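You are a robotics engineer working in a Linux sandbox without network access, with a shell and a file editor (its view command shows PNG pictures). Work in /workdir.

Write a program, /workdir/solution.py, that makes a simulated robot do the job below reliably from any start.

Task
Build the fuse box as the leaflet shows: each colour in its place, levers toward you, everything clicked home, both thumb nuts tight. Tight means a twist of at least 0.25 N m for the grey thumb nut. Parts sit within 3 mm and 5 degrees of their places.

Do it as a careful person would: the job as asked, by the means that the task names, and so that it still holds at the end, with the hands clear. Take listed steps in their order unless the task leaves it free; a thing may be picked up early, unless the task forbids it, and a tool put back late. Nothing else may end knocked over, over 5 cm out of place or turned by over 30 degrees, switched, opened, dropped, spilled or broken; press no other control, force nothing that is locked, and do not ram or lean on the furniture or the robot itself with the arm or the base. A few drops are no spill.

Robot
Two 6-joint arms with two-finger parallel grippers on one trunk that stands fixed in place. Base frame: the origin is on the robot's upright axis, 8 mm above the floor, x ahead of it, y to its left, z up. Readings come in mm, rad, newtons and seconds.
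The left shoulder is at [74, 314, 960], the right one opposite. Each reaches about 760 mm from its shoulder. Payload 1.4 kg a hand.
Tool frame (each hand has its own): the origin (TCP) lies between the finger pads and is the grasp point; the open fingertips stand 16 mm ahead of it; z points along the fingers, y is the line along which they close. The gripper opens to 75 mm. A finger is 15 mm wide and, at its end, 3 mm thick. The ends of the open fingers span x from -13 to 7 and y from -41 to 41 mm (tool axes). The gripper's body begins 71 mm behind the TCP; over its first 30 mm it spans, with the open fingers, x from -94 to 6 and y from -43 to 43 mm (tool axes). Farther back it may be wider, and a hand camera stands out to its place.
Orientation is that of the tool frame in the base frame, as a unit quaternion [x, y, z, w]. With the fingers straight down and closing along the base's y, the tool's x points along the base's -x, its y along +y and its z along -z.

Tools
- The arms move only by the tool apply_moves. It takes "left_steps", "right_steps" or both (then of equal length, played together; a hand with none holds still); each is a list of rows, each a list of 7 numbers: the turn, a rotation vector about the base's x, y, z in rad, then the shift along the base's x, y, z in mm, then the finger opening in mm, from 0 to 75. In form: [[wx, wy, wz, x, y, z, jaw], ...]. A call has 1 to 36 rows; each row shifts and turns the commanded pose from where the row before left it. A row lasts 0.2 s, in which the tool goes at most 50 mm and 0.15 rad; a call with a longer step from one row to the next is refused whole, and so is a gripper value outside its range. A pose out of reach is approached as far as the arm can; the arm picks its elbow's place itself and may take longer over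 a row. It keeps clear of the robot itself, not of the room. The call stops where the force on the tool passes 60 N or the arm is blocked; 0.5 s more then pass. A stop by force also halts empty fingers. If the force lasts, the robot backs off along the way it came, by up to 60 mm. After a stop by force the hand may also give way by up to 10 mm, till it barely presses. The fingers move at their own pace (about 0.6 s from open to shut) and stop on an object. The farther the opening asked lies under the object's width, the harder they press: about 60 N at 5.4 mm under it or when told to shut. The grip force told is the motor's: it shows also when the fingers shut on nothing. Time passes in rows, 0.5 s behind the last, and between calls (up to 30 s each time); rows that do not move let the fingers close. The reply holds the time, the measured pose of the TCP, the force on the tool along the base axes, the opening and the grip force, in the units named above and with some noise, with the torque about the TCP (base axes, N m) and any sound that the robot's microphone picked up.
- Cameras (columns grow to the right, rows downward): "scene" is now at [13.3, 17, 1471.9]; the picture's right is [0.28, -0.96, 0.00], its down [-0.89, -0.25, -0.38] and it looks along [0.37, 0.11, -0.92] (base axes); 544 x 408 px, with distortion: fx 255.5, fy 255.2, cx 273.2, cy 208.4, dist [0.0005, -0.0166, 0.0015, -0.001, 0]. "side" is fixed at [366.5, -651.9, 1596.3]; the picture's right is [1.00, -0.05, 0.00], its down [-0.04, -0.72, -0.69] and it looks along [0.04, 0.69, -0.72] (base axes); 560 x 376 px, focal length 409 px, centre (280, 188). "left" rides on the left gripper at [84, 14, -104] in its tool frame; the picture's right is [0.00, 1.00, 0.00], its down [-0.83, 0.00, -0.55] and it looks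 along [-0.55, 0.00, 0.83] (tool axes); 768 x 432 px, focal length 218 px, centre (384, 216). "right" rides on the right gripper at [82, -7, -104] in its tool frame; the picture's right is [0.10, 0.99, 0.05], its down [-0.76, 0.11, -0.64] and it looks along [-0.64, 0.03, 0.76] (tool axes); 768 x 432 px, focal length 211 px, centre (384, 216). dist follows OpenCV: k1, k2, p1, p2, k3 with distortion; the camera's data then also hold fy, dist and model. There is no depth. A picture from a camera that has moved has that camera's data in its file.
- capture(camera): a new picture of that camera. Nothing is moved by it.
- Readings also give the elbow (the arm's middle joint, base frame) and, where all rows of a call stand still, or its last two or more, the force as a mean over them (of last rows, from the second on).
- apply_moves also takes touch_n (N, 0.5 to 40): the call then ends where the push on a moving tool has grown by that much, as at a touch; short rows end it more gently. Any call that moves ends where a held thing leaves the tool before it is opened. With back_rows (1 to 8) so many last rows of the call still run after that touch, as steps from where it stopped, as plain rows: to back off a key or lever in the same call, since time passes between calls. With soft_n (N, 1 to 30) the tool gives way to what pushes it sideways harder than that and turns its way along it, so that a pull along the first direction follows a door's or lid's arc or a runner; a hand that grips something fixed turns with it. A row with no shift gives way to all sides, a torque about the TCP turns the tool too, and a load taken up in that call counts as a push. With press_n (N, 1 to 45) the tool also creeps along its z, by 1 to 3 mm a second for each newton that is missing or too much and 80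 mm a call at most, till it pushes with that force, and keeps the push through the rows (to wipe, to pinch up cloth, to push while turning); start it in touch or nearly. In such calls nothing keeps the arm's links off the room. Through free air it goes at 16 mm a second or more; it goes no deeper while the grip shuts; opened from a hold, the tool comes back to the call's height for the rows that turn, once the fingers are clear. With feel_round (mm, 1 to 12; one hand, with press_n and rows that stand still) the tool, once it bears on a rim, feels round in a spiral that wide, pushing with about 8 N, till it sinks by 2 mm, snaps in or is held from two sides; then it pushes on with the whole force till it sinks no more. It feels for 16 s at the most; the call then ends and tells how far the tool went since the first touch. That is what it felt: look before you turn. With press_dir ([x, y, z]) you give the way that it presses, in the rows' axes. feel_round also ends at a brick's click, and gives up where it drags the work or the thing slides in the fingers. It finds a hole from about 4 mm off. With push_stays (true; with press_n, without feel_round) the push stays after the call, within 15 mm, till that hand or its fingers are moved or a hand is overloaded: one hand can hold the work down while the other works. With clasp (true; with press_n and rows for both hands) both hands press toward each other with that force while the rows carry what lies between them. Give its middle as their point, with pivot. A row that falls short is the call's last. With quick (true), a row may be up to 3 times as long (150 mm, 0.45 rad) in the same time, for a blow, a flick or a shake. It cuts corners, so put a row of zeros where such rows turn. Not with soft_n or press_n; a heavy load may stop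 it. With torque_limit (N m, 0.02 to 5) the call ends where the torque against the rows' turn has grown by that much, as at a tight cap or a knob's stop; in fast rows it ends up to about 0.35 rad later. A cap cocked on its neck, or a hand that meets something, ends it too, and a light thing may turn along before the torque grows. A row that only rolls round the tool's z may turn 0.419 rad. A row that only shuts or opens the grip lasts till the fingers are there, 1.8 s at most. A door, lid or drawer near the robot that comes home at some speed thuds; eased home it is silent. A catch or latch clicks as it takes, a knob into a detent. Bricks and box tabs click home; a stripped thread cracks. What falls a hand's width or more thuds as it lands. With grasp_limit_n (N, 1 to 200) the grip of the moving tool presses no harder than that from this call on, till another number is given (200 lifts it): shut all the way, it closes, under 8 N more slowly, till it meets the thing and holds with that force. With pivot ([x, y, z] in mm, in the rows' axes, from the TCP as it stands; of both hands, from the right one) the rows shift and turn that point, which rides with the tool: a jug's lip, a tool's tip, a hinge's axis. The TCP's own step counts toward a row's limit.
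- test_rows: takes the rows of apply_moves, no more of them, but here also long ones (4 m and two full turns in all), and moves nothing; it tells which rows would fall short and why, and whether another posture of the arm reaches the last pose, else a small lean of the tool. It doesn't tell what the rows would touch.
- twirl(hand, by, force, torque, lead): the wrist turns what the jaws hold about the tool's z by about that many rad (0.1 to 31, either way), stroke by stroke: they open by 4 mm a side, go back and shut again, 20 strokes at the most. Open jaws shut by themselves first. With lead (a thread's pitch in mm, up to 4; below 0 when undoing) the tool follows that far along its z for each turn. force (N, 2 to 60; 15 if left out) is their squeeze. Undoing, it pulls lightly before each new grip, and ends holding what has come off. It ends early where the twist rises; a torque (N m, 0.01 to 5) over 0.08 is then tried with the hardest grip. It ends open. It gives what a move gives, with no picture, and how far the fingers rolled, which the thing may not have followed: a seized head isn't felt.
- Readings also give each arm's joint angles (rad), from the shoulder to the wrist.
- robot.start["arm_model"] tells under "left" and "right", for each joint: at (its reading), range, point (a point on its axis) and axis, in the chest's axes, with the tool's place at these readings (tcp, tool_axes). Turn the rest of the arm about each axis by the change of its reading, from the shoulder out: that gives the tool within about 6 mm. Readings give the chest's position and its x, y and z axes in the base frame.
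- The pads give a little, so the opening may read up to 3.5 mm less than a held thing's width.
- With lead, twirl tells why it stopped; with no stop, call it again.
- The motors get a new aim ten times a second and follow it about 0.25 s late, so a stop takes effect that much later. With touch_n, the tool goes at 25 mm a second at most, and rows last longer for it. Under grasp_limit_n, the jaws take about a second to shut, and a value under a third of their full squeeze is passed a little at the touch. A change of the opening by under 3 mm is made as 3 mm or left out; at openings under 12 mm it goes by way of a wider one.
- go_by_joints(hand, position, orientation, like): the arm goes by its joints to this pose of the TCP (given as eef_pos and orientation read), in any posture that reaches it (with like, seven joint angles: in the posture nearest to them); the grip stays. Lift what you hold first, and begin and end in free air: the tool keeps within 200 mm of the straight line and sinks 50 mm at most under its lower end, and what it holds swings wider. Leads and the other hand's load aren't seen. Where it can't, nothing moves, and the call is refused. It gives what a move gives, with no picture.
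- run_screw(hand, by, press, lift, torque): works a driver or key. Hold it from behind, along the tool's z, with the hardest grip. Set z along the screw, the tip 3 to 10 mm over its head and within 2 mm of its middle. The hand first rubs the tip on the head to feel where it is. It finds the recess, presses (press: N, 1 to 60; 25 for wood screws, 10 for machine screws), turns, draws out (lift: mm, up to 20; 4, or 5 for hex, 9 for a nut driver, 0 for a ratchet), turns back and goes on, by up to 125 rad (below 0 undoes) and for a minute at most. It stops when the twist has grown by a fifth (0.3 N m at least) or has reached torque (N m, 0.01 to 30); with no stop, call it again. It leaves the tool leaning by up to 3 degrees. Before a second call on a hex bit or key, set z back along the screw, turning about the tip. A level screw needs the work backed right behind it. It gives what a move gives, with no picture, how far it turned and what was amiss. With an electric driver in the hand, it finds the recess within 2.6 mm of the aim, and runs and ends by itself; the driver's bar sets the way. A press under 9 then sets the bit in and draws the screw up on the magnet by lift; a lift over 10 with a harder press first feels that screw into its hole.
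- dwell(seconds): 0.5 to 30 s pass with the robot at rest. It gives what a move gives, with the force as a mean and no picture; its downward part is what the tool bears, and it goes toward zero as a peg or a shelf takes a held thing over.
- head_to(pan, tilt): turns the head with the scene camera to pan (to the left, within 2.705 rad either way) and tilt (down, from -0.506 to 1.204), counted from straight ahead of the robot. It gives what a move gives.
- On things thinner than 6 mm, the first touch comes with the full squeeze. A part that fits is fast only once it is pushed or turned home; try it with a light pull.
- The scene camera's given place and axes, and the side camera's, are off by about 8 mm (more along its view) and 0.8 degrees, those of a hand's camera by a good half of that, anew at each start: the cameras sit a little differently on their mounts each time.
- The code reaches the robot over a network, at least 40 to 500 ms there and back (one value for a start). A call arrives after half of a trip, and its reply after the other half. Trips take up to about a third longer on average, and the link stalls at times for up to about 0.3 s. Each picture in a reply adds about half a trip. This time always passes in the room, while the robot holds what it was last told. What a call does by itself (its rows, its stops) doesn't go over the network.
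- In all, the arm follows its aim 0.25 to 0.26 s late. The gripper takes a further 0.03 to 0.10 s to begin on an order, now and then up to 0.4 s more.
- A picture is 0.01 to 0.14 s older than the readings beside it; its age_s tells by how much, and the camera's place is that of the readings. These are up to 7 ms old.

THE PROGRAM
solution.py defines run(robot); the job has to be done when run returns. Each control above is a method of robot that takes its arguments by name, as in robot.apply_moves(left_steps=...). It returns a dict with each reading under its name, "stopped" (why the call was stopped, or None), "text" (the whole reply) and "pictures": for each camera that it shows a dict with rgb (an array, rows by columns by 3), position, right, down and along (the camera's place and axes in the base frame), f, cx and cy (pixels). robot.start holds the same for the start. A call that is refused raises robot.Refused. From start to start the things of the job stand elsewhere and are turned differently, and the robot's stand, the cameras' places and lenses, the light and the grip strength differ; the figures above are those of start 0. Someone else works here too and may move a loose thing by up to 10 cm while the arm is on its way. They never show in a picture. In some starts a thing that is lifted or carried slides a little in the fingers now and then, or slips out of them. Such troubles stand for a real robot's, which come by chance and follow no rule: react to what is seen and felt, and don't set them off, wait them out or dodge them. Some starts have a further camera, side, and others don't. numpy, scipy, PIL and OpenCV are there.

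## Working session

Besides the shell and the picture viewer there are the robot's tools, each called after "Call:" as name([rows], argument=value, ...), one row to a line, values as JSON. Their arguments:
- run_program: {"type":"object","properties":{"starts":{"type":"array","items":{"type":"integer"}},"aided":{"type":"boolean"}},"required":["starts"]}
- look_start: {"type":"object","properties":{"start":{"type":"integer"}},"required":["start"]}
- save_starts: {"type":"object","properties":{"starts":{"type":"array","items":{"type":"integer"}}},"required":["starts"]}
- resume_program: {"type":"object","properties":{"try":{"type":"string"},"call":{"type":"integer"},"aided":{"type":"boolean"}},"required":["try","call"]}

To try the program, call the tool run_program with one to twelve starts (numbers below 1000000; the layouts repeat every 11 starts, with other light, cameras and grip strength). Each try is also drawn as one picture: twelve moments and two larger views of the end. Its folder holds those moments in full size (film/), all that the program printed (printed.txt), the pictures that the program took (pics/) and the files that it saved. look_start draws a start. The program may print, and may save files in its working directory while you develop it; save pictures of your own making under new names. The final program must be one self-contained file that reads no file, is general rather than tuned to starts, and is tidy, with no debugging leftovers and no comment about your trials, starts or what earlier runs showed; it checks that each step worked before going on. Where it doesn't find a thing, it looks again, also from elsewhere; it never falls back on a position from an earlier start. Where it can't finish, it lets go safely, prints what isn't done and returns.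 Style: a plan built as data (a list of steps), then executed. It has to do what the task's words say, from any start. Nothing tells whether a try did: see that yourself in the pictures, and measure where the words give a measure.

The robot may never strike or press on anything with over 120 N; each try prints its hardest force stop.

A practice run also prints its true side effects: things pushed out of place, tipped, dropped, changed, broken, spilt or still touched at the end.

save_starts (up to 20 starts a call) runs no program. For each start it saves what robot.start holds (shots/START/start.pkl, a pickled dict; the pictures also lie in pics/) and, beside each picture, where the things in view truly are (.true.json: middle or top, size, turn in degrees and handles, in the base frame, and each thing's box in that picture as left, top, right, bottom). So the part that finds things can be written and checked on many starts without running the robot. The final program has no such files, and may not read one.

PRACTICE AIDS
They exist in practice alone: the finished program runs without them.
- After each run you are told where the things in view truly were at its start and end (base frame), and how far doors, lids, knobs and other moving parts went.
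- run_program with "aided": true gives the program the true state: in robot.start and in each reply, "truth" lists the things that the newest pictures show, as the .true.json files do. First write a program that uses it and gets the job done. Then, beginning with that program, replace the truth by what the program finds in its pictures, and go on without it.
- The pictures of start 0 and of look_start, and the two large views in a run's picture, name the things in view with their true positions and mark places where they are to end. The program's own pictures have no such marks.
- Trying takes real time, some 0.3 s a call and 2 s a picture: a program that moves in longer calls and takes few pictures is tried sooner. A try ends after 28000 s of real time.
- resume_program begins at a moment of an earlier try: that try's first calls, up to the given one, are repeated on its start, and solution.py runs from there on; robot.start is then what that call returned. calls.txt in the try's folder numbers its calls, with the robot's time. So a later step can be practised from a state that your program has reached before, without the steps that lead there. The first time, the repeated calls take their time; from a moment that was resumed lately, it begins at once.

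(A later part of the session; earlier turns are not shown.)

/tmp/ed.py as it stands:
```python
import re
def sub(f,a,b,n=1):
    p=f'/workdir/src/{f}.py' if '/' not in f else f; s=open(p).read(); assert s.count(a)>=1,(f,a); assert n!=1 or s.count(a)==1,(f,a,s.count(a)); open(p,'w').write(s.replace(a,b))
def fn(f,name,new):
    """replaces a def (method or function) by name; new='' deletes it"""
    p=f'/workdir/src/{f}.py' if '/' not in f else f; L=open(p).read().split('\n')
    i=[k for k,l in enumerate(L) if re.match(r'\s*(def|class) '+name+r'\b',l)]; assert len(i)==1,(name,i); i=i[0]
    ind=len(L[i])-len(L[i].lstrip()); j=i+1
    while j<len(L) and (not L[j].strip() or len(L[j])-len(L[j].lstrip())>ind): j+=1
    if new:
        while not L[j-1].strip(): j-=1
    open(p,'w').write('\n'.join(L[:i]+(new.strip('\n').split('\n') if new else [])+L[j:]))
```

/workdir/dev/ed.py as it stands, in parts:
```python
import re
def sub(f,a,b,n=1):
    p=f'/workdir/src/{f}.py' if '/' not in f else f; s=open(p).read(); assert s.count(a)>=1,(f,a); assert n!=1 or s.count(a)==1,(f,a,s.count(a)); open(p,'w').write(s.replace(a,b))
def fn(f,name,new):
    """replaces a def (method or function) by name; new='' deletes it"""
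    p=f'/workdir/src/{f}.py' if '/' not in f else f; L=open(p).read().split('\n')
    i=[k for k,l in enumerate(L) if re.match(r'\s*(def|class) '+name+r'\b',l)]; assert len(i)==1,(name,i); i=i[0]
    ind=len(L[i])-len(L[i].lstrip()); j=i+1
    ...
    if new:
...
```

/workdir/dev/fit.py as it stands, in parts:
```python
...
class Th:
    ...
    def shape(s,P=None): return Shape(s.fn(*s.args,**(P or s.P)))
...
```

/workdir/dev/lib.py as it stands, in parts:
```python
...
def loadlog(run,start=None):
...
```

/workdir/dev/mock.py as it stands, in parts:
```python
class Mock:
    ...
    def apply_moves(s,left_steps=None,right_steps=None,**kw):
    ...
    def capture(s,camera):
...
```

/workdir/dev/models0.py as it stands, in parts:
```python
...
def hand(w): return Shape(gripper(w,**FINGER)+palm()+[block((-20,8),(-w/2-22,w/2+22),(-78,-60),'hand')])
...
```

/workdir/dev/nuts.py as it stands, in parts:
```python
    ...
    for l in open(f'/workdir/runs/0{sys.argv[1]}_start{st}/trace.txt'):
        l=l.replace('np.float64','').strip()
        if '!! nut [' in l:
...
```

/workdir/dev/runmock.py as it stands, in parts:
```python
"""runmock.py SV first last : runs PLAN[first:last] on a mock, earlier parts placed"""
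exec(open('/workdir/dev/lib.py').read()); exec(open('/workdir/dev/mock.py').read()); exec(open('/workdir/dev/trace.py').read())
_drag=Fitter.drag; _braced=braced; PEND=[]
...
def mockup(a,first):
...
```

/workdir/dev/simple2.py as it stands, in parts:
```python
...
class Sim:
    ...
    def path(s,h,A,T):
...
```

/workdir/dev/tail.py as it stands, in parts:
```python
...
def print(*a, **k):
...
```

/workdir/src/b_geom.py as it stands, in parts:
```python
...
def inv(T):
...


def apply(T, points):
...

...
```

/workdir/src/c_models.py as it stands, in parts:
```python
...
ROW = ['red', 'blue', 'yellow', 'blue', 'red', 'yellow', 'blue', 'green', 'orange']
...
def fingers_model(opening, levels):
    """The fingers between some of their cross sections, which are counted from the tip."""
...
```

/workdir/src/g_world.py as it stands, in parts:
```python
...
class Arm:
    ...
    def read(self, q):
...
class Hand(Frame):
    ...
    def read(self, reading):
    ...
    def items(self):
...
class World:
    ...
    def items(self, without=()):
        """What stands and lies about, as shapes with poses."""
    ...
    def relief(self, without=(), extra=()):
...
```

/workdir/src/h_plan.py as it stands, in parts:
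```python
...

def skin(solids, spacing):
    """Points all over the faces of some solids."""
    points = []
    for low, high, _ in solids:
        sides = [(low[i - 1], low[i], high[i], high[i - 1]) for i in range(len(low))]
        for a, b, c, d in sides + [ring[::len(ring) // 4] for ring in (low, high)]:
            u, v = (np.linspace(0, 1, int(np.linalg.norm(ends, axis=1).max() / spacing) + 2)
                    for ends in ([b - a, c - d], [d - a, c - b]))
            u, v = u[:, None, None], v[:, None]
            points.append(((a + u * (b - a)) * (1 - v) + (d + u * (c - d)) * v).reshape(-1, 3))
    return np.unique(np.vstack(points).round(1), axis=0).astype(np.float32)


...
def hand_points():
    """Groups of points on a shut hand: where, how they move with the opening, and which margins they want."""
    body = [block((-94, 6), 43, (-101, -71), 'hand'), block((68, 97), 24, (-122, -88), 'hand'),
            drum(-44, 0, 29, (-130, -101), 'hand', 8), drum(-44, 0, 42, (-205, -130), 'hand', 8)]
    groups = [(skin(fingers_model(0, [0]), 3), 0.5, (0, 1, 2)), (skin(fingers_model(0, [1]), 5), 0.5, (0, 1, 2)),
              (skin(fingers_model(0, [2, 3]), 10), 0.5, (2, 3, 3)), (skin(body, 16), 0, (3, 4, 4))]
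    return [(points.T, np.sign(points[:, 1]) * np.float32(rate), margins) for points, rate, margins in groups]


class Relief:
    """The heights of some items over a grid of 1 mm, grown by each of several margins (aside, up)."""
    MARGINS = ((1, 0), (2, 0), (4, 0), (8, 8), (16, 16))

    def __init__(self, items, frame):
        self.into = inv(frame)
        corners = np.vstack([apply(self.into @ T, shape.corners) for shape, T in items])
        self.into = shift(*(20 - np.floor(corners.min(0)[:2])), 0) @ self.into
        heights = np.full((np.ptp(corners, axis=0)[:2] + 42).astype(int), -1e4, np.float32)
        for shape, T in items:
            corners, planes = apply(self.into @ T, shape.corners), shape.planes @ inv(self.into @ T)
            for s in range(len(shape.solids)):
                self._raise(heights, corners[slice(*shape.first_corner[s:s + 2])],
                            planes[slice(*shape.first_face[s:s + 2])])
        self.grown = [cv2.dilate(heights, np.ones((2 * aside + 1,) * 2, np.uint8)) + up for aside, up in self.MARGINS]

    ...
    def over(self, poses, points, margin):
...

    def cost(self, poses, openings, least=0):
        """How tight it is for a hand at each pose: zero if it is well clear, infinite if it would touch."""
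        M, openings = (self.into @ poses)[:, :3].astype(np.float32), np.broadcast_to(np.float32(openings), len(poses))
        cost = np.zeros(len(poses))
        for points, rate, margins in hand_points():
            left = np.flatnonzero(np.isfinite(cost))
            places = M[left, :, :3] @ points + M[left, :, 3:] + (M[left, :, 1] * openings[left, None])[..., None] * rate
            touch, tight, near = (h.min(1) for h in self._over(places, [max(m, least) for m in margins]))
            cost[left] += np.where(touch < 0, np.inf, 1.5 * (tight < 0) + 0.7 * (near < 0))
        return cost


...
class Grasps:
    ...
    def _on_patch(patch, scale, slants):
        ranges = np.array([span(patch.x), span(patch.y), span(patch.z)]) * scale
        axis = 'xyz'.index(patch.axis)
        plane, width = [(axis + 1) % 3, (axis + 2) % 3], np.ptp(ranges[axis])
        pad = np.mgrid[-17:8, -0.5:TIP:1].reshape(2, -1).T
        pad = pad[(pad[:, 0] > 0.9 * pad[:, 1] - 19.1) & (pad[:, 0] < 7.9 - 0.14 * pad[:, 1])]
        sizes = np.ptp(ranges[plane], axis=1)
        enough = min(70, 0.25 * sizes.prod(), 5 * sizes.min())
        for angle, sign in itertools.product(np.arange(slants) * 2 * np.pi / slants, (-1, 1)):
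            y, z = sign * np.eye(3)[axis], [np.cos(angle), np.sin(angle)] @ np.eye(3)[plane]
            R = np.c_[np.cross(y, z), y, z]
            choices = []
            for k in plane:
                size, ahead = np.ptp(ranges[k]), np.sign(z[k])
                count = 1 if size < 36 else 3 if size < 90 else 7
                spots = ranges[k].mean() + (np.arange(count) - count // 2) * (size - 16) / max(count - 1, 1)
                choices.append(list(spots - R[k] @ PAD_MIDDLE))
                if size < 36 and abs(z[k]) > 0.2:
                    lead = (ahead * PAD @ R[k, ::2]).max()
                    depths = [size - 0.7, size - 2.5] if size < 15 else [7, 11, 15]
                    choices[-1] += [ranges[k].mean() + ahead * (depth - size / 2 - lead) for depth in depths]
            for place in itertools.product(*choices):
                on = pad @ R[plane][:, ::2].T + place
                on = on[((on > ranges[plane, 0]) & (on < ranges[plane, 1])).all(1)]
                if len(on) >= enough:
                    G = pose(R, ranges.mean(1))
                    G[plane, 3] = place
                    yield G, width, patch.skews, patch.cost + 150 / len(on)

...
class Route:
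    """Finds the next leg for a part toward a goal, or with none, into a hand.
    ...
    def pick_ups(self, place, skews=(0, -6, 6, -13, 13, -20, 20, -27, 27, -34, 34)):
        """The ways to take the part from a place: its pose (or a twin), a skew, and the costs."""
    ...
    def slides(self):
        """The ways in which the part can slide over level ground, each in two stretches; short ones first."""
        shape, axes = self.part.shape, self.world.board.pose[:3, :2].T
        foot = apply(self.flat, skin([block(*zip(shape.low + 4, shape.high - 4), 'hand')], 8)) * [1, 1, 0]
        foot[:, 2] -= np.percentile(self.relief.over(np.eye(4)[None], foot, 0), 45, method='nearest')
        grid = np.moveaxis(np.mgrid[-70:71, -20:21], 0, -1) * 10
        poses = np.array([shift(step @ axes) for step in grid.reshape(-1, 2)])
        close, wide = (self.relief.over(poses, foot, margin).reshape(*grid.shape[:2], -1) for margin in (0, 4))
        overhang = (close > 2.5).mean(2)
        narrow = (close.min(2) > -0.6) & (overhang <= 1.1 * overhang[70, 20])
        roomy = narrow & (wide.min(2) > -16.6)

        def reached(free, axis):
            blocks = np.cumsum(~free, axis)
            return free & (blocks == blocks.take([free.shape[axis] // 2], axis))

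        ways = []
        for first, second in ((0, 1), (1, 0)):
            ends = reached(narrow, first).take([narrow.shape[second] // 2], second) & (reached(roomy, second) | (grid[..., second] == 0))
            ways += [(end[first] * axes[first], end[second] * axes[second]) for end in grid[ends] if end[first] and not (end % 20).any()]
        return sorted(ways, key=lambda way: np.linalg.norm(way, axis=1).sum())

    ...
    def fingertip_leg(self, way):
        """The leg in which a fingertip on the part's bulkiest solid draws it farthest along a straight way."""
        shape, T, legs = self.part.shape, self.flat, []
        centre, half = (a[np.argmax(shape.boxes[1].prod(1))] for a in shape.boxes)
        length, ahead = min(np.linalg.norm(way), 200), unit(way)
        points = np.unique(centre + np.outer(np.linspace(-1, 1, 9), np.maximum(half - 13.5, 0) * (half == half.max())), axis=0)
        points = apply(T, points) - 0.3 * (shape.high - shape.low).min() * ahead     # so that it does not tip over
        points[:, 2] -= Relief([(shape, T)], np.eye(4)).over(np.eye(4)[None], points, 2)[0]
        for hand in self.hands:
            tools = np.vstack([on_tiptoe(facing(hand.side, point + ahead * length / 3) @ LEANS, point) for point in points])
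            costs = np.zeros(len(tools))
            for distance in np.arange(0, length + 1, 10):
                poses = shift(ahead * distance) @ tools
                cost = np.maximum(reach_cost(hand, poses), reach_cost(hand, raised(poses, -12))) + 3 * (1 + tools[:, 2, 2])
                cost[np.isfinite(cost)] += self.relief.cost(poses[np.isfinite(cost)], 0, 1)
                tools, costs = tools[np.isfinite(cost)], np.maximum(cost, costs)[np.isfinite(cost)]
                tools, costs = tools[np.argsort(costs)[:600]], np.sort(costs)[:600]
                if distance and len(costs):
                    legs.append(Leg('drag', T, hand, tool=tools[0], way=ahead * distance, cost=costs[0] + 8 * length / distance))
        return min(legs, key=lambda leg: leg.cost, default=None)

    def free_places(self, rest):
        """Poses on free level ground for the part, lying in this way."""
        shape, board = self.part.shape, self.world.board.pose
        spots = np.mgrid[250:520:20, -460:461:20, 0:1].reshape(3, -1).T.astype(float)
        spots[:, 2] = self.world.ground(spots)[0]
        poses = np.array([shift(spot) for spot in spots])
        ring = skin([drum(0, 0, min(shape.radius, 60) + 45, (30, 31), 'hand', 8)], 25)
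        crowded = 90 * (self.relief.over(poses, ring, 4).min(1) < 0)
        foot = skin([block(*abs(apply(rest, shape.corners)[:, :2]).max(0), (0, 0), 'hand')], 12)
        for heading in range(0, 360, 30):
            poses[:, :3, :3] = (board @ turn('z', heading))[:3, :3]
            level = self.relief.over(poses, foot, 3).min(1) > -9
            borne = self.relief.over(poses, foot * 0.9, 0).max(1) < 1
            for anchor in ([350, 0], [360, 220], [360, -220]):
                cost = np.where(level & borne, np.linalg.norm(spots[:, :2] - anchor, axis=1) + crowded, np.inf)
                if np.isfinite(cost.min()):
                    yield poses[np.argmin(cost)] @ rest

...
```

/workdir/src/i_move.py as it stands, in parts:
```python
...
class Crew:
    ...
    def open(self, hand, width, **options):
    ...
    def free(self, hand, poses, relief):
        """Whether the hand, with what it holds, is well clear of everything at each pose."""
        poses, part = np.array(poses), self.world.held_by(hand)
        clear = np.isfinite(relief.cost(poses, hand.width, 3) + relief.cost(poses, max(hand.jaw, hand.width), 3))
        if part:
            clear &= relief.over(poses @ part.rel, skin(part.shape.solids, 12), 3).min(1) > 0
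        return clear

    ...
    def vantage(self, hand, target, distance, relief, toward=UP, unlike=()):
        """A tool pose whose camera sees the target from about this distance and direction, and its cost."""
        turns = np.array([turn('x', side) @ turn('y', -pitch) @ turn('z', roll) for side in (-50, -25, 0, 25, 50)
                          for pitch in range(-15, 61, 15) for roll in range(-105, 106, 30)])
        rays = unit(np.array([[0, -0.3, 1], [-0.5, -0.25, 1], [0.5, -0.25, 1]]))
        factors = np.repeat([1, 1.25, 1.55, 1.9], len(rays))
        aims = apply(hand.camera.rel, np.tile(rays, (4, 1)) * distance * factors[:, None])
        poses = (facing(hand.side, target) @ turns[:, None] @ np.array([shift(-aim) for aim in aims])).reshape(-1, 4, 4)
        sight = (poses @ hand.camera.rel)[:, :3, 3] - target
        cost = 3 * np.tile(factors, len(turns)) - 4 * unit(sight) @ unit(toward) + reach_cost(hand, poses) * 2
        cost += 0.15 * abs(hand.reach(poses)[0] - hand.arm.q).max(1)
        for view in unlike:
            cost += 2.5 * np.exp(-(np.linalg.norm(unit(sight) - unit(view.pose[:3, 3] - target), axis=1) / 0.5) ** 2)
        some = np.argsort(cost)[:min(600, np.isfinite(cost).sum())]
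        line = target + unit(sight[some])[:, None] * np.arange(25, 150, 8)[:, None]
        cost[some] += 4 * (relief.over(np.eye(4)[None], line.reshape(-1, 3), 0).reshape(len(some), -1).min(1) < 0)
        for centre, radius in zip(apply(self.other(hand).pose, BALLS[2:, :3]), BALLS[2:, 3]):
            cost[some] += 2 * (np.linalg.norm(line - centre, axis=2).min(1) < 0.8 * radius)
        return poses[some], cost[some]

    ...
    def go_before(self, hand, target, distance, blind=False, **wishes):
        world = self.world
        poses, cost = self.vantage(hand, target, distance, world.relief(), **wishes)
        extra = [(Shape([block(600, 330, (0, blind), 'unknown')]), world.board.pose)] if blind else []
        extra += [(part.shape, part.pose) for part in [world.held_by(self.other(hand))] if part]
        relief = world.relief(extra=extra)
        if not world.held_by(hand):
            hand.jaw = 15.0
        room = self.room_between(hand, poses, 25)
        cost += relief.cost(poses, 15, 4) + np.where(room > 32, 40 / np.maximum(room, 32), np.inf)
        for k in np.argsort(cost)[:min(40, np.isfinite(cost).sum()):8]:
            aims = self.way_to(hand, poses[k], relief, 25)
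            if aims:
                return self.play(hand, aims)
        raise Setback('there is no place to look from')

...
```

```bash
cd /workdir && cat > /tmp/e1.py <<'EOF'
import sys; sys.path.insert(0,'/workdir/dev')
from ed import *
sub('h_plan','''    """The heights of some items over a grid of 1 mm, grown by each of several margins (aside, up)."""
    MARGINS = ((1, 0), (2, 0), (4, 0), (8, 8), (16, 16))
''','''    """The heights of some items over a grid of 1 mm, grown by each of the margins."""
''')
sub('h_plan',"self.MARGINS","MARGINS")
sub('h_plan','''def skin(solids''','''MARGINS = ((1, 0), (2, 0), (4, 0), (7, 2), (8, 8), (16, 16))       # aside and up
BARE, SLIM, FAIR, SAFE, CLEAR, WIDE = range(6)


def skin(solids''')
sub('h_plan',"""    groups = [(skin(fingers_model(0, [0]), 3), 0.5, (0, 1, 2)), (skin(fingers_model(0, [1]), 5), 0.5, (0, 1, 2)),
              (skin(fingers_model(0, [2, 3]), 10), 0.5, (2, 3, 3)), (skin(body, 16), 0, (3, 4, 4))]""",
"""    groups = [(skin(fingers_model(0, [0]), 3), 0.5, (BARE, SLIM, FAIR)),
              (skin(fingers_model(0, [1]), 5), 0.5, (BARE, SLIM, FAIR)),
              (skin(fingers_model(0, [2, 3]), 10), 0.5, (FAIR, CLEAR, CLEAR)),
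              (skin(body, 16), 0, (SAFE, CLEAR, WIDE))]""")
sub('h_plan',"def cost(self, poses, openings, least=0)","def cost(self, poses, openings, least=BARE)")
sub('h_plan',"self.relief.over(np.eye(4)[None], foot, 0)","self.relief.over(np.eye(4)[None], foot, BARE)")
sub('h_plan',"for margin in (0, 4))","for margin in (BARE, WIDE))")
sub('h_plan',"over(np.eye(4)[None], points, 2)","over(np.eye(4)[None], points, FAIR)")
sub('h_plan',"self.relief.cost(poses[np.isfinite(cost)], 0, 1)","self.relief.cost(poses[np.isfinite(cost)], 0, SLIM)")
sub('h_plan',"self.relief.over(poses, ring, 4)","self.relief.over(poses, ring, WIDE)")
sub('h_plan',"self.relief.over(poses, foot, 3)","self.relief.over(poses, foot, CLEAR)")
sub('h_plan',"self.relief.over(poses, foot * 0.9, 0)","self.relief.over(poses, foot * 0.9, BARE)")
sub('i_move',"relief.cost(poses, hand.width, 3) + relief.cost(poses, max(hand.jaw, hand.width), 3))","relief.cost(poses, hand.width, CLEAR) + relief.cost(poses, max(hand.jaw, hand.width), CLEAR))")
sub('i_move',"skin(part.shape.solids, 12), 3)","skin(part.shape.solids, 12), CLEAR)")
sub('i_move',"line.reshape(-1, 3), 0)","line.reshape(-1, 3), BARE)")
EOF
python3 /tmp/e1.py; grep -n "relief.cost(poses, 15, 4)" src/*.py; sed -i 's/relief.cost(poses, 15, 4)/relief.cost(poses, 15, WIDE)/' src/i_move.py; grep -n "\.over(\|\.cost(" src/*.py | grep -v "BARE\|SLIM\|FAIR\|CLEAR\|WIDE" | cut -c1-170; time ./q "
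sys.argv=['x']; exec(open('dev/runmock.py').read())
for sv,first,kind in (('15_1',3,'switch'),('17_3',3,'switch'),('11_9',3,'switch'),('17_3',17,'nut')):
    F,M=mockup(sv,first); W=F.world; h=F.hands[0]; p=max((p for p in W.parts if p.kind==kind),key=lambda p:np.linalg.norm(p.centre-ROOT['left'])); g=grasps_of(kind,W.scale); rel=W.relief([q for q in W.parts if q not in F.fitted])
    d=(p.centre-ROOT['left'])*[1,1,0]; print(sv,round(np.linalg.norm(d)),'radial in part',(unit(d)@p.pose[:3,:3]).round(2),'up',p.pose[2,:3].round(2),flat_pose(W,p) is not None,W.scale)
    T=np.concatenate([p.pose@t@g.poses for t in KINDS[kind].twins]); n=len(KINDS[kind].twins); m=h.reach(T)[1]; ok=np.tile(g.open_at(p.pose),n)&np.isfinite(rel.cost(T,np.tile(g.openings,n)))
    for k in np.argsort(-np.where(ok,m,-999))[:3]: print('  ',m[k].round(),g.points[k%len(g.poses)].round(),g.widths[k%len(g.poses)].round(),np.degrees(np.arccos(-T[k,2,2])).round(),h.reach(T[k:k+1])[0].round(2))
"
```

```text
src/i_move.py:239:        cost += relief.cost(poses, 15, 4) + np.where(room > 32, 40 / np.maximum(room, 32), np.inf)
src/h_plan.py:135:        return np.isfinite(Relief([(self.shape, R)], np.eye(4)).cost(R @ self.poses, self.openings))
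src/h_plan.py:252:            cost[:, some] += np.maximum(relief.cost(tools[some], openings[some]), relief.cost(tools[some], self.grasps.widths[some]))
src/h_plan.py:348:            low = floor.cost(rest @ self.poses, self.grasps.openings)
src/h_plan.py:359:            costs = reach_cost(hand, tools) + self.relief.cost(tools, hand.width + 9) + apply(rest, self.part.shape.middle)[2] / 3
src/j_work.py:281:            cost = reach_cost(hand, poses) + relief.cost(raised(poses, 5), 0) + 8 * (1 + poses[:, 2, 2]) + abs(poses[:, 2, 1])
src/j_work.py:344:            cost = np.maximum(reach_cost(hand, poses), reach_cost(hand, raised(poses, 15))) + relief.cost(poses, opening)
15_1 570 radial in part [0.   0.27 0.96] up [-1.  0.  0.] True 1.0267056061455873
   -5.0 [  0. -33.  22.] 44.0 45.0 [[ 0.45  1.38  0.51  1.19  0.79 -1.5 ]]
   -6.0 [  0. -37.  22.] 44.0 45.0 [[ 0.44  1.38  0.5   1.2   0.79 -1.51]]
   -6.0 [-12. -33.  22.] 44.0 45.0 [[ 0.45  1.37  0.49  1.22  0.79 -1.5 ]]
17_3 662 radial in part [-0.    0.06  1.  ] up [1. 0. 0.] True 0.9705888464832308
   -123.0 [ -0. -41.  21.] 41.0 15.0 [[0.06 1.47 0.24 1.42 1.83 1.58]]
   -124.0 [ -0. -45.  21.] 41.0 15.0 [[0.06 1.47 0.24 1.42 1.83 1.59]]
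   -124.0 [14. 32. 21.] 41.0 23.0 [[-0.02  1.45  0.24  1.41  1.96  1.5 ]]
11_9 578 radial in part [ 0.   -0.29  0.96] up [ 1. -0. -0.] True 0.9705737193739361
   -10.0 [ 0. 32. 21.] 41.0 45.0 [[ 0.31  1.5   0.24  1.31  0.79 -1.46]]
   -10.0 [ 0. 35. 21.] 41.0 45.0 [[ 0.31  1.5   0.24  1.31  0.79 -1.47]]
   -11.0 [11. 32. 21.] 41.0 53.0 [[ 0.28  1.51  0.24  1.33  0.66 -1.5 ]]
17_3 682 radial in part [-0.41 -0.91  0.  ] up [-0.  0.  1.] True 0.9705888464832308
   5.0 [ 5.  0. 16.] 25.0 48.0 [[-0.23  1.33  0.72  0.24  1.66  0.08]]
   5.0 [-5.  0. 16.] 25.0 48.0 [[-0.23  1.33  0.72  0.24  1.66  0.08]]
   5.0 [-5.  0. 11.] 25.0 48.0 [[-0.23  1.34  0.72  0.23  1.66  0.08]]
real	0m2.773s
user	0m2.260s
sys	0m0.506s
```

```bash
cd /workdir && cat > /tmp/e1.py <<'EOF'
import sys; sys.path.insert(0,'/workdir/dev')
from ed import *
sub('h_plan',"""else [7, 11, 15]
""","""else [7, 11, 15] + [21] * int(abs(z[k]) < 0.8)
""")
EOF
python3 /tmp/e1.py; cat > /tmp/t1.py <<'EOF'
sys.argv=['x']; exec(open('dev/runmock.py').read())
for sv in '17_0 15_1 14_2 17_3 12_4 9_5 13_6 12_7 14_8 11_9 9_10'.split():
    out={}
    for first in (3,17):
        F,M=mockup(sv,first); W=F.world
        for i,p in enumerate(W.parts):
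            if p.kind==('switch' if first==3 else 'nut') and p.rel is not None and (first==3 or sv=='17_3'):
              R=Route(W,p)
              for rel in [R.relief]+[W.relief([q for q in W.parts if q not in F.fitted])]*(p.kind=='switch'):
                R.relief=rel; U=R.pick_ups(p.pose if R.flat is None else R.flat); T,sk,c=min(U,key=lambda u:u[2].min()); h,g=np.unravel_index(c.argmin(),c.shape)
                out.setdefault((p.kind[:5],tuple(apply(inv(W.board.pose),p.centre)[:2].round().astype(int).tolist())),[]).append(f'{c.min():.1f}'+('lr'[h]+str(round(np.degrees(np.arccos(-.9999*(T@R.poses[g])[2,2])))) if np.isfinite(c.min()) else ''))
    print(sv,' | '.join(f'{k[0]}{list(k[1])} '+'/'.join(v) for k,v in out.items()).replace(', ',','))
EOF
./q "exec(open('/tmp/t1.py').read())"
```

```text
17_0 switc[-346,188] 3.2l23/1.3l38
15_1 switc[-423,115] 2.9l38/2.2l38
14_2 switc[-405,139] 2.2l38/2.2l38
17_3 switc[-393,170] inf/inf | nut[-231,188] 8.0l48 | nut[-188,161] 4.7l44
12_4 switc[-316,177] 4.3l23/2.6l38
9_5 switc[-396,114] 1.3l38/1.3l38
13_6 switc[-328,170] 1.2l30/1.2l30
12_7 switc[-381,152] 1.5l23/1.2l38
14_8 switc[-422,51] 1.3l14/1.3l14
11_9 switc[-349,159] inf/inf
9_10 switc[-380,157] 2.9l23/2.6l38
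```

```bash
cd /workdir && ./q "
for s in (0.97,1.027):
  g=grasps_of('switch',s); R=turn('y',-90); T=R@g.poses; ok=g.open_at(R); lean=np.degrees(np.arccos(-T[:,2,2])); sel=(abs(g.poses[:,1,1]-1)<.01)&(g.poses[:,2,2]>0.3)&(lean<60)
  rel=Relief([(g.shape,R)],np.eye(4)); pts,rate,_=hand_points()[0]; q=pts.T+np.outer(rate*52,[0,1,0]); c=rel.over(T,q,0).min(1)
  print(s,[(round(lean[k]),(g.poses[k]@[5.8*np.sign(-T[k,2,0]),0,14.8,1])[[0,2]].round(1).tolist(),int(np.sign(-T[k,2,0])),round(float(min(c[k],9)),1)) for k in np.flatnonzero(sel) if c[k]>-2.5])
"
```

```text
0.97 [(22, [9.5, 51.6], -1, -1.9)]
1.027 [(22, [10.5, 53.2], -1, -1.9), (22, [10.5, 54.0], -1, -1.9)]
```

```bash
cd /workdir && ./q "
for s in (0.97,1.027):
  g=grasps_of('switch',s); R=turn('y',-90); T=R@g.poses; ok=g.open_at(R); lean=np.degrees(np.arccos(-T[:,2,2])); sel=(abs(g.poses[:,1,1]+1)<.01)&(g.poses[:,2,2]>0.3)&(lean<60)
  rel=Relief([(g.shape,R)],np.eye(4)); pts,rate,_=hand_points()[0]; q=pts.T+np.outer(rate*52,[0,1,0]); c=rel.over(T,q,0).min(1)
  print(s,[(round(lean[k]),(g.poses[k]@[5.8*np.sign(-T[k,2,0]),0,14.8,1])[[0,2]].round(1).tolist(),int(ok[k]),round(float(min(c[k],9)),1)) for k in np.flatnonzero(sel) if c[k]>-2.5])
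"
```

```text
0.97 [(22, [5.5, 47.4], 0, -1.9), (37, [5.5, 51.8], 0, -1.8), (45, [-9.6, 54.0], 0, 9.0), (45, [5.5, 54.0], 0, 9.0), (45, [1.5, 54.0], 0, 9.0), (45, [-4.5, 54.0], 0, 9.0), (52, [-9.6, 55.2], 0, 9.0), (52, [5.5, 55.2], 0, 9.0), (52, [1.5, 55.2], 0, 9.0), (52, [-4.5, 55.2], 0, 9.0), (60, [9.5, 53.5], 0, -2.1)]
1.027 [(22, [6.5, 50.4], 1, 0.3), (30, [6.5, 51.6], 0, -0.6), (30, [6.5, 51.1], 0, -2.4), (37, [6.5, 52.8], 0, -1.8), (37, [-9.4, 54.2], 0, 9.0), (37, [6.5, 54.2], 1, 9.0), (37, [2.5, 54.2], 0, 9.0), (37, [-3.5, 54.2], 0, 9.0), (45, [-9.6, 56.5], 0, 9.0), (45, [6.5, 56.5], 0, 9.0), (45, [2.5, 56.5], 0, 9.0), (45, [-3.5, 56.5], 0, 9.0), (52, [-9.6, 57.6], 0, 9.0), (52, [6.5, 57.6], 0, 9.0), (52, [2.5, 57.6], 0, 9.0), (52, [-3.5, 57.6], 0, 9.0), (60, [10.5, 56.5], 0, -2.1)]
```

```bash
cd /workdir && sed -i 's/else \[7, 11, 15\] + \[21\]/else [7, 9, 11, 15] + [21]/' src/h_plan.py && time ./q "exec(open('/tmp/t1.py').read()); print({k:len(grasps_of(k,1.).poses) for k in KINDS if KINDS[k].patches})"
```

```text
17_0 switc[-346,188] 3.2l23/1.3l38
15_1 switc[-423,115] 2.9l38/2.2l38
14_2 switc[-405,139] 2.2l38/2.2l38
17_3 switc[-393,170] inf/inf | nut[-231,188] 8.0l48 | nut[-188,161] 4.7l44
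12_4 switc[-316,177] 4.3l23/2.6l38
9_5 switc[-396,114] 1.3l38/1.3l38
13_6 switc[-328,170] 1.2l30/1.2l30
12_7 switc[-381,152] 1.5l23/1.2l38
14_8 switc[-422,51] 1.3l14/1.3l14
11_9 switc[-349,159] inf/2.7l38
9_10 switc[-380,157] 2.9l23/2.6l38
{'cover': 816, 'strip': 3420, 'blue': 3684, 'red': 3684, 'yellow': 3684, 'green': 3684, 'orange': 3684, 'blue busbar': 1988, 'brown busbar': 1988, 'earth bar': 1896, 'grommet': 1952, 'switch': 7144, 'nut': 1184}
real	0m10.559s
user	0m10.224s
sys	0m0.323s
```

```bash
cd /workdir && sed -i 's/ + \[21\] \*/ + [24] */' src/h_plan.py && time ./q "exec(open('/tmp/t1.py').read())"
```

```text
17_0 switc[-346,188] 3.2l23/1.3l38
15_1 switc[-423,115] 2.6l30/2.3l38
14_2 switc[-405,139] 2.1l23/2.1l23
17_3 switc[-393,170] inf/4.3l53 | nut[-231,188] 8.0l48 | nut[-188,161] 4.7l44
12_4 switc[-316,177] 4.3l23/2.6l38
9_5 switc[-396,114] 1.3l38/1.3l38
13_6 switc[-328,170] 1.3l38/1.3l38
12_7 switc[-381,152] 1.5l23/1.2l38
14_8 switc[-422,51] 1.3l14/1.3l14
11_9 switc[-349,159] 5.9l30/2.4l38
9_10 switc[-380,157] 2.9l23/2.6l38
real	0m8.743s
user	0m8.359s
sys	0m0.372s
```

```bash
cd /workdir && cat > /tmp/t2.py <<'EOF'
import collections
D=collections.defaultdict(list)
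for d in sorted(glob.glob('runs/01[1-9]_start*')):
    run,st=int(d[5:8]),int(d.split('start')[1])
    try: L=loadlog(run,st)
    except Exception as ex: continue
    took={}; n=0; out=[]
    for i,e in enumerate(L):
        if e['name']!='apply_moves': continue
        r,kw=e['r'],e['kw']; h='left' if 'left_steps' in kw else 'right'
        if kw.get('grasp_limit_n')==200 and r[h+'_gripper_width']>1:
            nxt=next((x for x in L[i:i+6] if 'things' in x),None); k=nxt and [k for k,T,a,b,hh in nxt['things'] if hh==h]
            took[h]=(e['n'],r['clock'],np.array(r[h+'_eef_pos']),k and k[0],r[h+'_gripper_width'])
            if k: n+=1; D[k[0] if k[0] not in ROW else 'breaker'].append(round(r[h+'_gripper_width']/nxt['scale'],0))
        if 'left the tool' in r['text'] and h in took:
            t=took[h]; out.append(f"{t[3]} w{t[4]} call{e['n']}(+{e['n']-t[0]}) +{r['clock']-t[1]:.0f}s d{(r[h+'_eef_pos']-t[2]).round()}")
    if n: print(run,st,n,'; '.join(out),end=' | ' if not out else '\n')
print()
for k,v in D.items(): print(k,sorted(collections.Counter(v).items()))
EOF
./q "exec(open('/tmp/t2.py').read())" | sed 's/np.float64//g; s/\.0)/)/g; s/[()]//g'
```

```text
19 23 23  | 19 24 32 None w25.6 call1566+50 +79s d[25.  3. -1.]
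19 25 10  | 19 27 33 switch w40.7 call331+4 +7s d[ -1.   0. 152.]; green w15.5 call1009+4 +8s d[-256.  -82.   39.]
19 28 16  | 19 29 30  | 19 31 29 [] w18.0 call1023+2 +3s d[ 2. -1. 21.]

grommet [11, 19, 16, 1, 34, 4]
earth bar [11, 7, 14, 2]
switch [42, 7, 43, 6]
breaker [16, 5, 17, 3, 42, 70]
nut [24, 4, 25, 12]
blue busbar [5, 3, 10, 1, 18, 4, 19, 1]
cover [11, 11]
strip [14, 1, 15, 7]
brown busbar [5, 3, 18, 1, 19, 1]
```

```bash
cd /workdir && grep -n "" runs/019_start31/trace.txt | sed -n 1,22p | cut -c1-130; ./q "
L=loadlog(19,31); moves(L,'grommet',4)"
```

```text
1:missing ['blue busbar'] scale 0.970
2:[42] grommet pick c7.9 r at[0,0,7] yy z[0.0,0.0,-1.0] sk0 lean2
3:[55] grommet lay c0.0 [350.0,0.0]
4:[64] grommet pick c1.1 l at[0,0,8] yy z[-0.3,0.0,-1.0] sk0 lean15
5:[77] grommet fit c0.0
6:   off [0.0,-0.5,1.0] [0.7,-0.6,-0.7] sup 0.55 base [0.3,0.2,0.1] [-0.1,0.0,-0.0]
7:[97] grommet pick c8.2 r at[0,0,7] yy z[0.0,0.0,-1.0] sk0 lean1
8:[112] grommet lay c0.0 [350.0,0.0]
9:[123] grommet pick c1.4 l at[0,0,11] yy z[0.0,0.0,-1.0] sk0 lean1
10:[126] !! grommet: the grommet is not where it was
11:[134] blue pick c1.1 l at[0,0,52] yy z[0.0,0.0,-1.0] sk0 lean0
12:[146] blue lay c10.0 [318.0,223.0]
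13:[156] blue pick c1.1 l at[0,0,52] yy z[-0.5,0.0,-0.9] sk0 lean16
14:[158] !! grommet: the blue is not where it was
15:[158] !! grommet: no way to bring it is found
16:[166] grommet pick c15.6 l at[0,-5,16] yx z[0.0,0.5,-0.9] sk0 lean49
17:[176] !! grommet: the fingers shut to 0.0 mm, not 33.4 mm
18:[184] grommet pick c40.5 l at[0,4,0] yx z[0.0,-0.9,0.5] sk0 lean30
19:[186] !! grommet: the grommet is not where it was
20:[194] grommet pick c39.1 r at[0,4,0] yx z[0.0,-0.9,0.5] sk0 lean30
21:[197] !! grommet: the grommet is not where it was
22:## failed grommet 197
3 [460.0, -110.0, 749.0] -40.0 0 [741.0, 757.0]
3 [460.0, -175.0, 749.0] -36.0 0 [741.0, 757.0]
54 [460.0, -175.0, 759.0] -36.0 0 [750.0, 767.0]
56 [352.0, -2.0, 747.0] 130.0 0 [739.0, 755.0]
63 [353.0, -1.0, 740.0] 131.0 0 [732.0, 749.0]
78 [550.0, 269.0, 786.0] 101.0 1 [778.0, 794.0]
90 [546.0, 269.0, 765.0] 101.0 1 [757.0, 773.0]
96 [546.0, 268.0, 756.0] 100.0 0 [748.0, 765.0]
111 [460.0, -110.0, 758.0] -41.0 2 [750.0, 766.0]
113 [354.0, 1.0, 751.0] 40.0 2 [743.0, 760.0]
122 [347.0, 0.0, 763.0] 40.0 9 [754.0, 772.0]
125 [239.0, -521.0, 962.0] -52.0 2 [954.0, 971.0]
138 [312.0, -570.0, 3.0] -153.0 43 [-7.0, 13.0]
140 [314.0, -566.0, -2.0] -156.0 90 [-8.0, 4.0]
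1466 [544.0, 272.0, 756.0] 100.0 0 [748.0, 765.0]
1517 [546.0, 276.0, 756.0] 101.0 0 [748.0, 765.0]
1607 [550.0, 279.0, 756.0] 100.0 0 [748.0, 765.0]
```

```bash
cd /workdir && grep -E "^\[(7[7-9]|8[0-9]|9[0-9])[0-9]\]" -A1 runs/019_start27/trace.txt | cut -c1-140; ./q "
L=loadlog(19,27); tcalls(L,808,862,'blue')" | cut -c1-420
```

```text
[780] blue lay c0.0 [390.0,-260.0]
[796] blue pick c2.2 r at[6,0,51] yy z[-0.3,0.0,-1.0] sk0 lean17
[808] blue fit c0.0
[938] !! blue: the blue is not home
[938] blue pick c2.3 r at[7,0,54] yy z[-0.3,0.0,-1.0] sk0 lean15
[952] blue fit c0.0
   off [0.4,-0.1,0.2] [-0.0,-0.4,0.2] sup 0.38 base [-24.9,3.7,0.2] [-0.1,0.1,0.2]
[982] green pick c10.4 l at[0,-13,50] yx z[0.0,0.3,-1.0] sk0 lean15
[985] !! green: the green is not where it was
[993] green pick c11.2 l at[0,0,23] yx z[0.0,0.3,-1.0] sk0 lean15
[1009] green lay c0.0 [310.0,80.0]
 | [84,93,74]F[3,1,-1]
809 capr est[66.8,0.1,120.6][-0.1,-24.3,0.6] 171/0.45 true[693.0,-148.0,739.0] y-98 t90 b0.46 | [3,3,0]F[0,1,2] | [0,0,1]F[-5,2,1] | [0,0,-7]F[-5,2,1] | [0,0,-15]F[0,0,0] | [-1,0,-17]F[0,-2,8] | [138,-612,-76]F[-4,2,0]
816 capl est[48.8,-1.0,93.3][0.0,3.0,0.1] 192/0.14 true[693.0,-148.0,739.0] y-98 t90 b0.42
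817 capr est[48.2,-0.3,95.3][-0.1,3.6,-0.3] 190/0.23 true[693.0,-148.0,739.0] y-98 t90 b0.48
818 capl est[48.2,-0.4,95.2][-0.1,3.6,-0.3] 200/0.15 true[693.0,-148.0,739.0] y-98 t90 b0.47
819 capr est[48.1,-0.4,95.4][-0.2,3.7,-0.4] 192/0.23 true[693.0,-148.0,739.0] y-98 t90 b0.46 | [0,0,-4]F[-3,0,7] | [0,0,0]F[-3,1,4] | [0,0,-4]F[-1,0,8]
823 capl est[45.2,1.2,92.8][-0.4,5.3,-0.4] 186/0.13 true[693.0,-148.0,739.0] y-98 t90 b0.46
824 capr est[43.4,0.8,93.9][-1.0,7.1,-0.4] 132/0.26 true[693.0,-148.0,739.0] y-98 t90 b0.48 | [0,0,24]F[0,0,-2]
826 capr est[40.7,-1.2,103.0][-1.1,25.2,-0.8] 229/0.34 true[693.0,-148.0,739.0] y-98 t90 b0.49 | [0,-4,7]F[-5,3,-1]
828 capl est[40.8,-0.7,102.7][-0.9,25.0,-0.7] 196/0.36 true[693.0,-148.0,739.0] y-98 t90 b0.47
829 capr est[40.7,-1.2,102.9][-0.9,25.1,-0.8] 227/0.33 true[693.0,-148.0,739.0] y-98 t90 b0.49 | [-2,0,-45]F[-1,-5,24]
831 capl est[16.2,0.4,93.7][-0.6,15.0,0.3] 193/0.08 true[693.0,-148.0,739.0] y-98 t90 b0.16
832 capr est[17.9,0.2,93.4][-0.8,14.9,0.3] 219/0.30 true[693.0,-148.0,739.0] y-98 t90 b0.15 | [0,0,0]F[-2,-2,24]
834 capl est[14.7,2.6,97.7][-0.4,16.7,-0.1] 200/0.27 true[693.0,-148.0,739.0] y-98 t90 b0.19
835 capr est[17.5,1.7,100.0][-0.2,16.9,-0.2] 228/0.29 true[693.0,-148.0,739.0] y-98 t90 b0.21 | [0,0,50]F[0,0,-2]
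837 capr est[55.4,-2.9,103.1][-0.0,2.8,0.1] 220/0.31 true[693.0,-148.0,739.0] y-98 t90 b0.20 | [-7,-3,-22]F[2,-1,-1]
839 capl est[55.9,-2.5,103.1][0.0,2.2,0.6] 161/0.35 true[693.0,-148.0,739.0] y-98 t90 b0.20
840 capr est[55.6,-3.0,102.9][0.0,2.4,0.5] 220/0.32 true[693.0,-148.0,739.0] y-98 t90 b0.21 | [3,4,-50]F[0,-1,0] | [0,2,-7]F[0,0,1]
843 capl est[53.3,1.0,47.1][0.3,-0.4,-0.1] 125/0.31 true[693.0,-148.0,739.0] y-98 t90 b0.24
844 capr est[53.3,0.7,47.2][0.5,-0.2,-0.2] 189/0.41 true[693.0,-148.0,739.0] y-98 t90 b0.30 | [0,2,0]F[-1,-1,0] | [0,1,0]F[-3,0,-1] | [0,0,-4]F[0,0,1] | [0,0,-4]F[0,0,2] | [0,0,-1]F[-4,-1,2]
850 capl est[50.7,0.5,39.4][-0.4,0.2,-0.1] 105/0.33 true[693.0,-148.0,739.0] y-98 t90 b0.25
851 capr est[50.1,-0.1,39.6][-0.3,0.5,-0.0] 144/0.41 true[693.0,-148.0,739.0] y-98 t90 b0.31 | [-133,617,88]F[1,1,0] | [-3,-5,-7]F[2,-2,9] | [-1,-8,-7]F[-3,-1,13] | [-3,-6,-7]F[-4,-1,20] | [-4,-6,-7]F[-3,-1,26] | [-4,-7,-6]F[2,0,27] | [-2,-6,-6]F[-1,0,33] | [-3,-6,-5]F[3,-1,40] | [-1,-7,-5]F[-9,-1,45] | [20,50,51]F[-5,-1,1] | [0,0,14]F[0,0,-2]
```

```bash
cd /workdir && ./q "
L=loadlog(19,31); calls(L,113,126); print([(e['n'],e['r']['right_gripper_width'],e['r']['right_grasp_force'],e['kw'].get('right_steps',[[0]*7])[-1][6]) for e in L if 108<=e['n']<=138 and e['name']=='apply_moves']); at(L,[111,113,122,63],None,45,300,4)" | cut -c1-700
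```

```text
113 cap r  | grommet [185.7, -160.4, -0.4] [0.9, 0.1, -60.4] 73 0.40 base 0.50
114 r 2 [-2.3, -1.3, -6.5]  -> [350.1, -4.0, 754.0] F [1, 1, 0] w 10.3 
115 r 5 [0.0, 0.0, -4.0]  -> [350.3, -4.1, 751.0] F [0, 1, 4] w 10.3 
116 r 3 [0.0, 0.0, -1.2]  -> [349.9, -4.0, 750.9] F [4, 4, 5] w 10.3 
117 r 3 [0.0, 0.0, -1.1]  -> [349.6, -4.0, 750.6] F [5, 5, 8] w 10.3 
118 r 3 [-0.0, -0.0, 4.3]  -> [348.7, -4.8, 751.6] F [0, 0, 0] w 10.3 
119 r 2 [0.0, 0.0, 0.0]  -> [348.2, -4.1, 751.4] F [2, 2, -1] w 19.4 
120 r 3 [-0.0, -0.0, 10.0]  -> [347.5, -4.4, 759.7] F [-1, 1, -1] w 19.4 
121 r 3 [-0.0, -0.0, 13.0]  -> [347.7, -3.9, 773.5] F [4, 2, 0] w 19.4 
122 cap r  base 0.43
123 r 22 [-108.2, -513.8, 195.1]  -> [241.1, -520.0, 970.9] F [2, -3, 1] w 19.4 
124 l 25 [107.5, -511.6, -196.1]  -> [351.6, 10.4, 777.4] F [0, 0, 0] w 19.4 
125 cap l  base 0.49
126 l 26 [-7.9, -25.4, 103.9]  -> [344.1, -14.8, 880.1] F [0, 0, 1] w 15.4 
[(108, 10.6, 54.5, 0.0), (109, 10.6, 54.0, 0.0), (110, 10.6, 54.0, 0.0), (112, 10.3, 54.1, 0.0), (114, 10.3, 54.3, 0.0), (115, 10.3, 54.2, 0.0), (116, 10.3, 54.6, 0.0), (117, 10.3, 53.6, 0.0), (118, 10.3, 54.0, 0.0), (119, 19.4, 0.1, 19.3), (120, 19.4, 0.1, 19.3), (121, 19.4, 0.2, 19.3), (123, 19.4, 0.1, 19.3), (124, 19.4, 0.1, 0), (126, 19.4, 0.0, 0), (128, 19.4, 0.1, 0), (130, 19.4, 0.0, 0), (132, 19.4, 0.0, 0), (134, 19.4, 0.0, 0), (136, 19.4, 0.0, 0), (137, 19.4, 0.2, 0)]
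```

View /workdir/v/a.png

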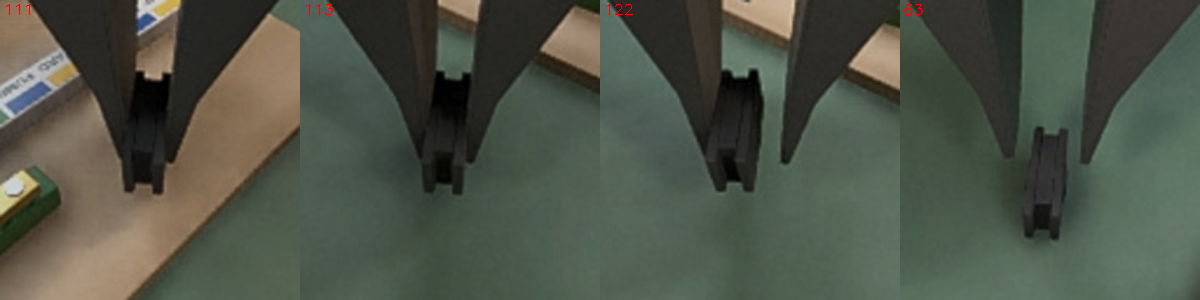

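```bash
cd /workdir && cat > solution.py <<'EOF'
import numpy as np
def run(robot):
    def see(tag):
        r = robot.capture(camera='right')
        print(tag, [(t['centre'], t['yaw'], t['tilt']) for t in r['truth'] if 'grommet' in t['name'] and t['centre'][0] < 400])
    def mv(rows, **k):
        r = robot.apply_moves(right_steps=rows, **k); print('  ', r['right_eef_pos'], r['right_gripper_width'], r['right_wrist_force'], r['stopped'])
    see('start')
    robot.dwell(seconds=10); see('10s')
    mv([[0,0,0,0,0,0,0]]*2, grasp_limit_n=15); see('regrip')
    mv([[0,0,0,0,0,-6,0]]*4+[[0]*7]); see('down')
    mv([[0,0,0,0,0,0,19.3]]*2); see('open')
    mv([[0,0,0,0,0,8,19.3]]*3); see('up')
    mv([[0,0,0,0,0,0,45]]*2); see('wide')
    robot.dwell(seconds=30); see('30s')
EOF
head -c 300 runs/019_start31/calls.txt; sed -n 121,124p runs/019_start31/calls.txt | cut -c1-100
```

```text
1 2.2 s apply_moves
2 4.5 s apply_moves
3 4.5 s capture
4 8.5 s apply_moves
5 8.6 s capture
6 14.1 s apply_moves
7 14.2 s capture
8 18.4 s apply_moves
9 18.5 s capture
10 22.0 s apply_moves
11 22.1 s capture
12 24.8 s apply_moves
13 24.9 s capture
14 30.9 s apply_moves
15 30.9 s capture
16 33.4 s ap121 242.6 s apply_moves
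122 242.9 s capture
123 249.0 s apply_moves
124 254.9 s apply_moves
```

Call:
resume_program(try="019_start31", call=122, aided=true)

```text
start 31: the program ran to its end; ended at 292 s after 15 calls; force stops 0; side effects: none; picture: runs/020_start31/film.png
truly, at the start (base frame, mm): cable grommet middle [460.0, -110.0, 749.0], turned -40.0 degrees; cable grommet middle [460.0, -175.0, 749.0], turned -36.0 degrees; brown comb busbar middle [628.0, 208.0, 744.0], turned -76.0 degrees; blue comb busbar middle [690.0, 209.0, 739.0], turned -84.0 degrees; fuse box cover middle [634.0, -35.0, 769.0], turned 101.0 degrees; green earth bar middle [457.0, -30.0, 748.0], turned 102.0 degrees; residual current switch middle [567.0, 587.0, 757.0], turned 179.0 degrees; twenty amp breaker middle [502.0, 445.0, 775.0], turned -78.0 degrees; sixteen amp breaker middle [387.0, 358.0, 775.0], turned -87.0 degrees; ten amp breaker middle [485.0, 487.0, 774.0], turned -97.0 degrees; sixteen amp breaker middle [494.0, 383.0, 775.0], turned -56.0 degrees; twenty amp breaker middle [372.0, 482.0, 775.0], turned -81.0 degrees; ten amp breaker middle [392.0, 423.0, 774.0], turned 78.0 degrees; sixteen amp breaker middle [365.0, 512.0, 775.0], turned -82.0 degrees; two amp breaker middle [359.0, 571.0, 774.0], turned 113.0 degrees; night rate contactor middle [463.0, 537.0, 773.0], turned 104.0 degrees
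truly, at the end (base frame, mm): cable grommet middle [338.0, 11.0, 761.0], turned 40.0 degrees; cable grommet middle [546.0, 268.0, 756.0], turned 100.0 degrees; brown comb busbar middle [628.0, 208.0, 744.0], turned -76.0 degrees; blue comb busbar middle [690.0, 209.0, 739.0], turned -84.0 degrees; fuse box cover middle [634.0, -35.0, 769.0], turned 101.0 degrees; green earth bar middle [457.0, -30.0, 748.0], turned 102.0 degrees; residual current switch middle [567.0, 587.0, 757.0], turned 179.0 degrees; twenty amp breaker middle [502.0, 445.0, 775.0], turned -78.0 degrees; sixteen amp breaker middle [387.0, 358.0, 775.0], turned -87.0 degrees; ten amp breaker middle [485.0, 487.0, 774.0], turned -97.0 degrees; sixteen amp breaker middle [494.0, 383.0, 775.0], turned -56.0 degrees; twenty amp breaker middle [372.0, 482.0, 775.0], turned -81.0 degrees; ten amp breaker middle [392.0, 423.0, 774.0], turned 78.0 degrees; sixteen amp breaker middle [365.0, 512.0, 775.0], turned -82.0 degrees; two amp breaker middle [359.0, 571.0, 774.0], turned 113.0 degrees; night rate contactor middle [463.0, 537.0, 773.0], turned 104.0 degrees
start [([347.0, 0.0, 763.0], 40.0, 9)]
10s [([346.0, 1.0, 762.0], 40.0, 3)]
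   [347.2, -4.0, 773.3] 10.8 [0.3, 0.2, 0.9] None
regrip [([349.0, -2.0, 762.0], 40.0, 1)]
   [349.1, -3.5, 751.9] 10.8 [0.0, 0.7, 0.7] None
down [([350.0, -1.0, 741.0], 40.0, 1)]
   [348.9, -3.6, 751.4] 19.8 [-1.5, -2.2, 1.2] None
open [([347.0, 2.0, 741.0], 40.0, 6)]
   [348.0, -4.1, 773.0] 19.8 [-0.8, -0.9, -1.6] None
up [([347.0, 1.0, 762.0], 40.0, 5)]
   [347.9, -4.0, 772.8] 44.7 [0.4, -0.5, -0.8] None
wide [([338.0, 11.0, 762.0], 40.0, 1)]
30s [([338.0, 11.0, 761.0], 40.0, 1)]
```

```bash
cd /workdir && cat > solution.py <<'EOF'
import numpy as np
from scipy.spatial.transform import Rotation
def run(robot):
    S = {}
    def see(tag):
        r = robot.capture(camera='right')
        t = [t for t in r['truth'] if 'grommet' in t['name'] and t['centre'][0] < 420][0]
        print(tag, t['centre'], t['tilt'], end='; ')
        return t['centre'][2] > 748
    def mv(rows, **k):
        r = robot.apply_moves(right_steps=[[float(x) for x in row] for row in rows], **k); S['r'] = r; return r
    R = Rotation.from_quat(mv([[0]*6+[19.3]])['right_orientation']).as_matrix(); y = R[:, 1] * [1, 1, 0]; y *= np.sign(y @ [1, -1, 0])
    mv([[0,0,0,0,0,-6,19.3]]*5+[[0]*6+[19.3]]*2); print(S['r']['right_eef_pos'], S['r']['right_wrist_force'])
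    mv([[0]*6+[35]]*3)
    mv([[0,0,0,0,0,10,35]]*3); stuck = see('pressed and widened')
    if stuck:
        mv([[0,0,0,0,0,40,35]]*3)
        mv([[0,0,0,0,0,-100,35],[0,0,0,0,0,100,35]]*3+[[0,0,0,0,0,-100,35],[0,0,0,0,0,-20,35]], quick=True); stuck = see('shaken')
    if stuck: return
    for force in [20]*12 + [200]*14:
        mv([[0,0,0,0,0,-7.5,28]]*3+[[0]*6+[28]]); mv([[0]*7]*2, grasp_limit_n=force); w0 = S['r']['right_gripper_width']
        mv([[0,0,0,0,0,20,0]]*2+[[0,0,.1,0,-40,0,0]]*4+[[0,0,-.1,0,40,0,0]]*4+[[0]*7]*10+[[0,0,0,0,0,-10.5,0]]*4+[[0,0,0,0,0,2,0]]); w1 = S['r']['right_gripper_width']
        mv([[0]*6+[20]]*3+[[0,0,0,0,0,7.5,20]]*3)
        if see(f'\n{force} {w0} {w1}'): break
EOF
```

```text
(no output)
```

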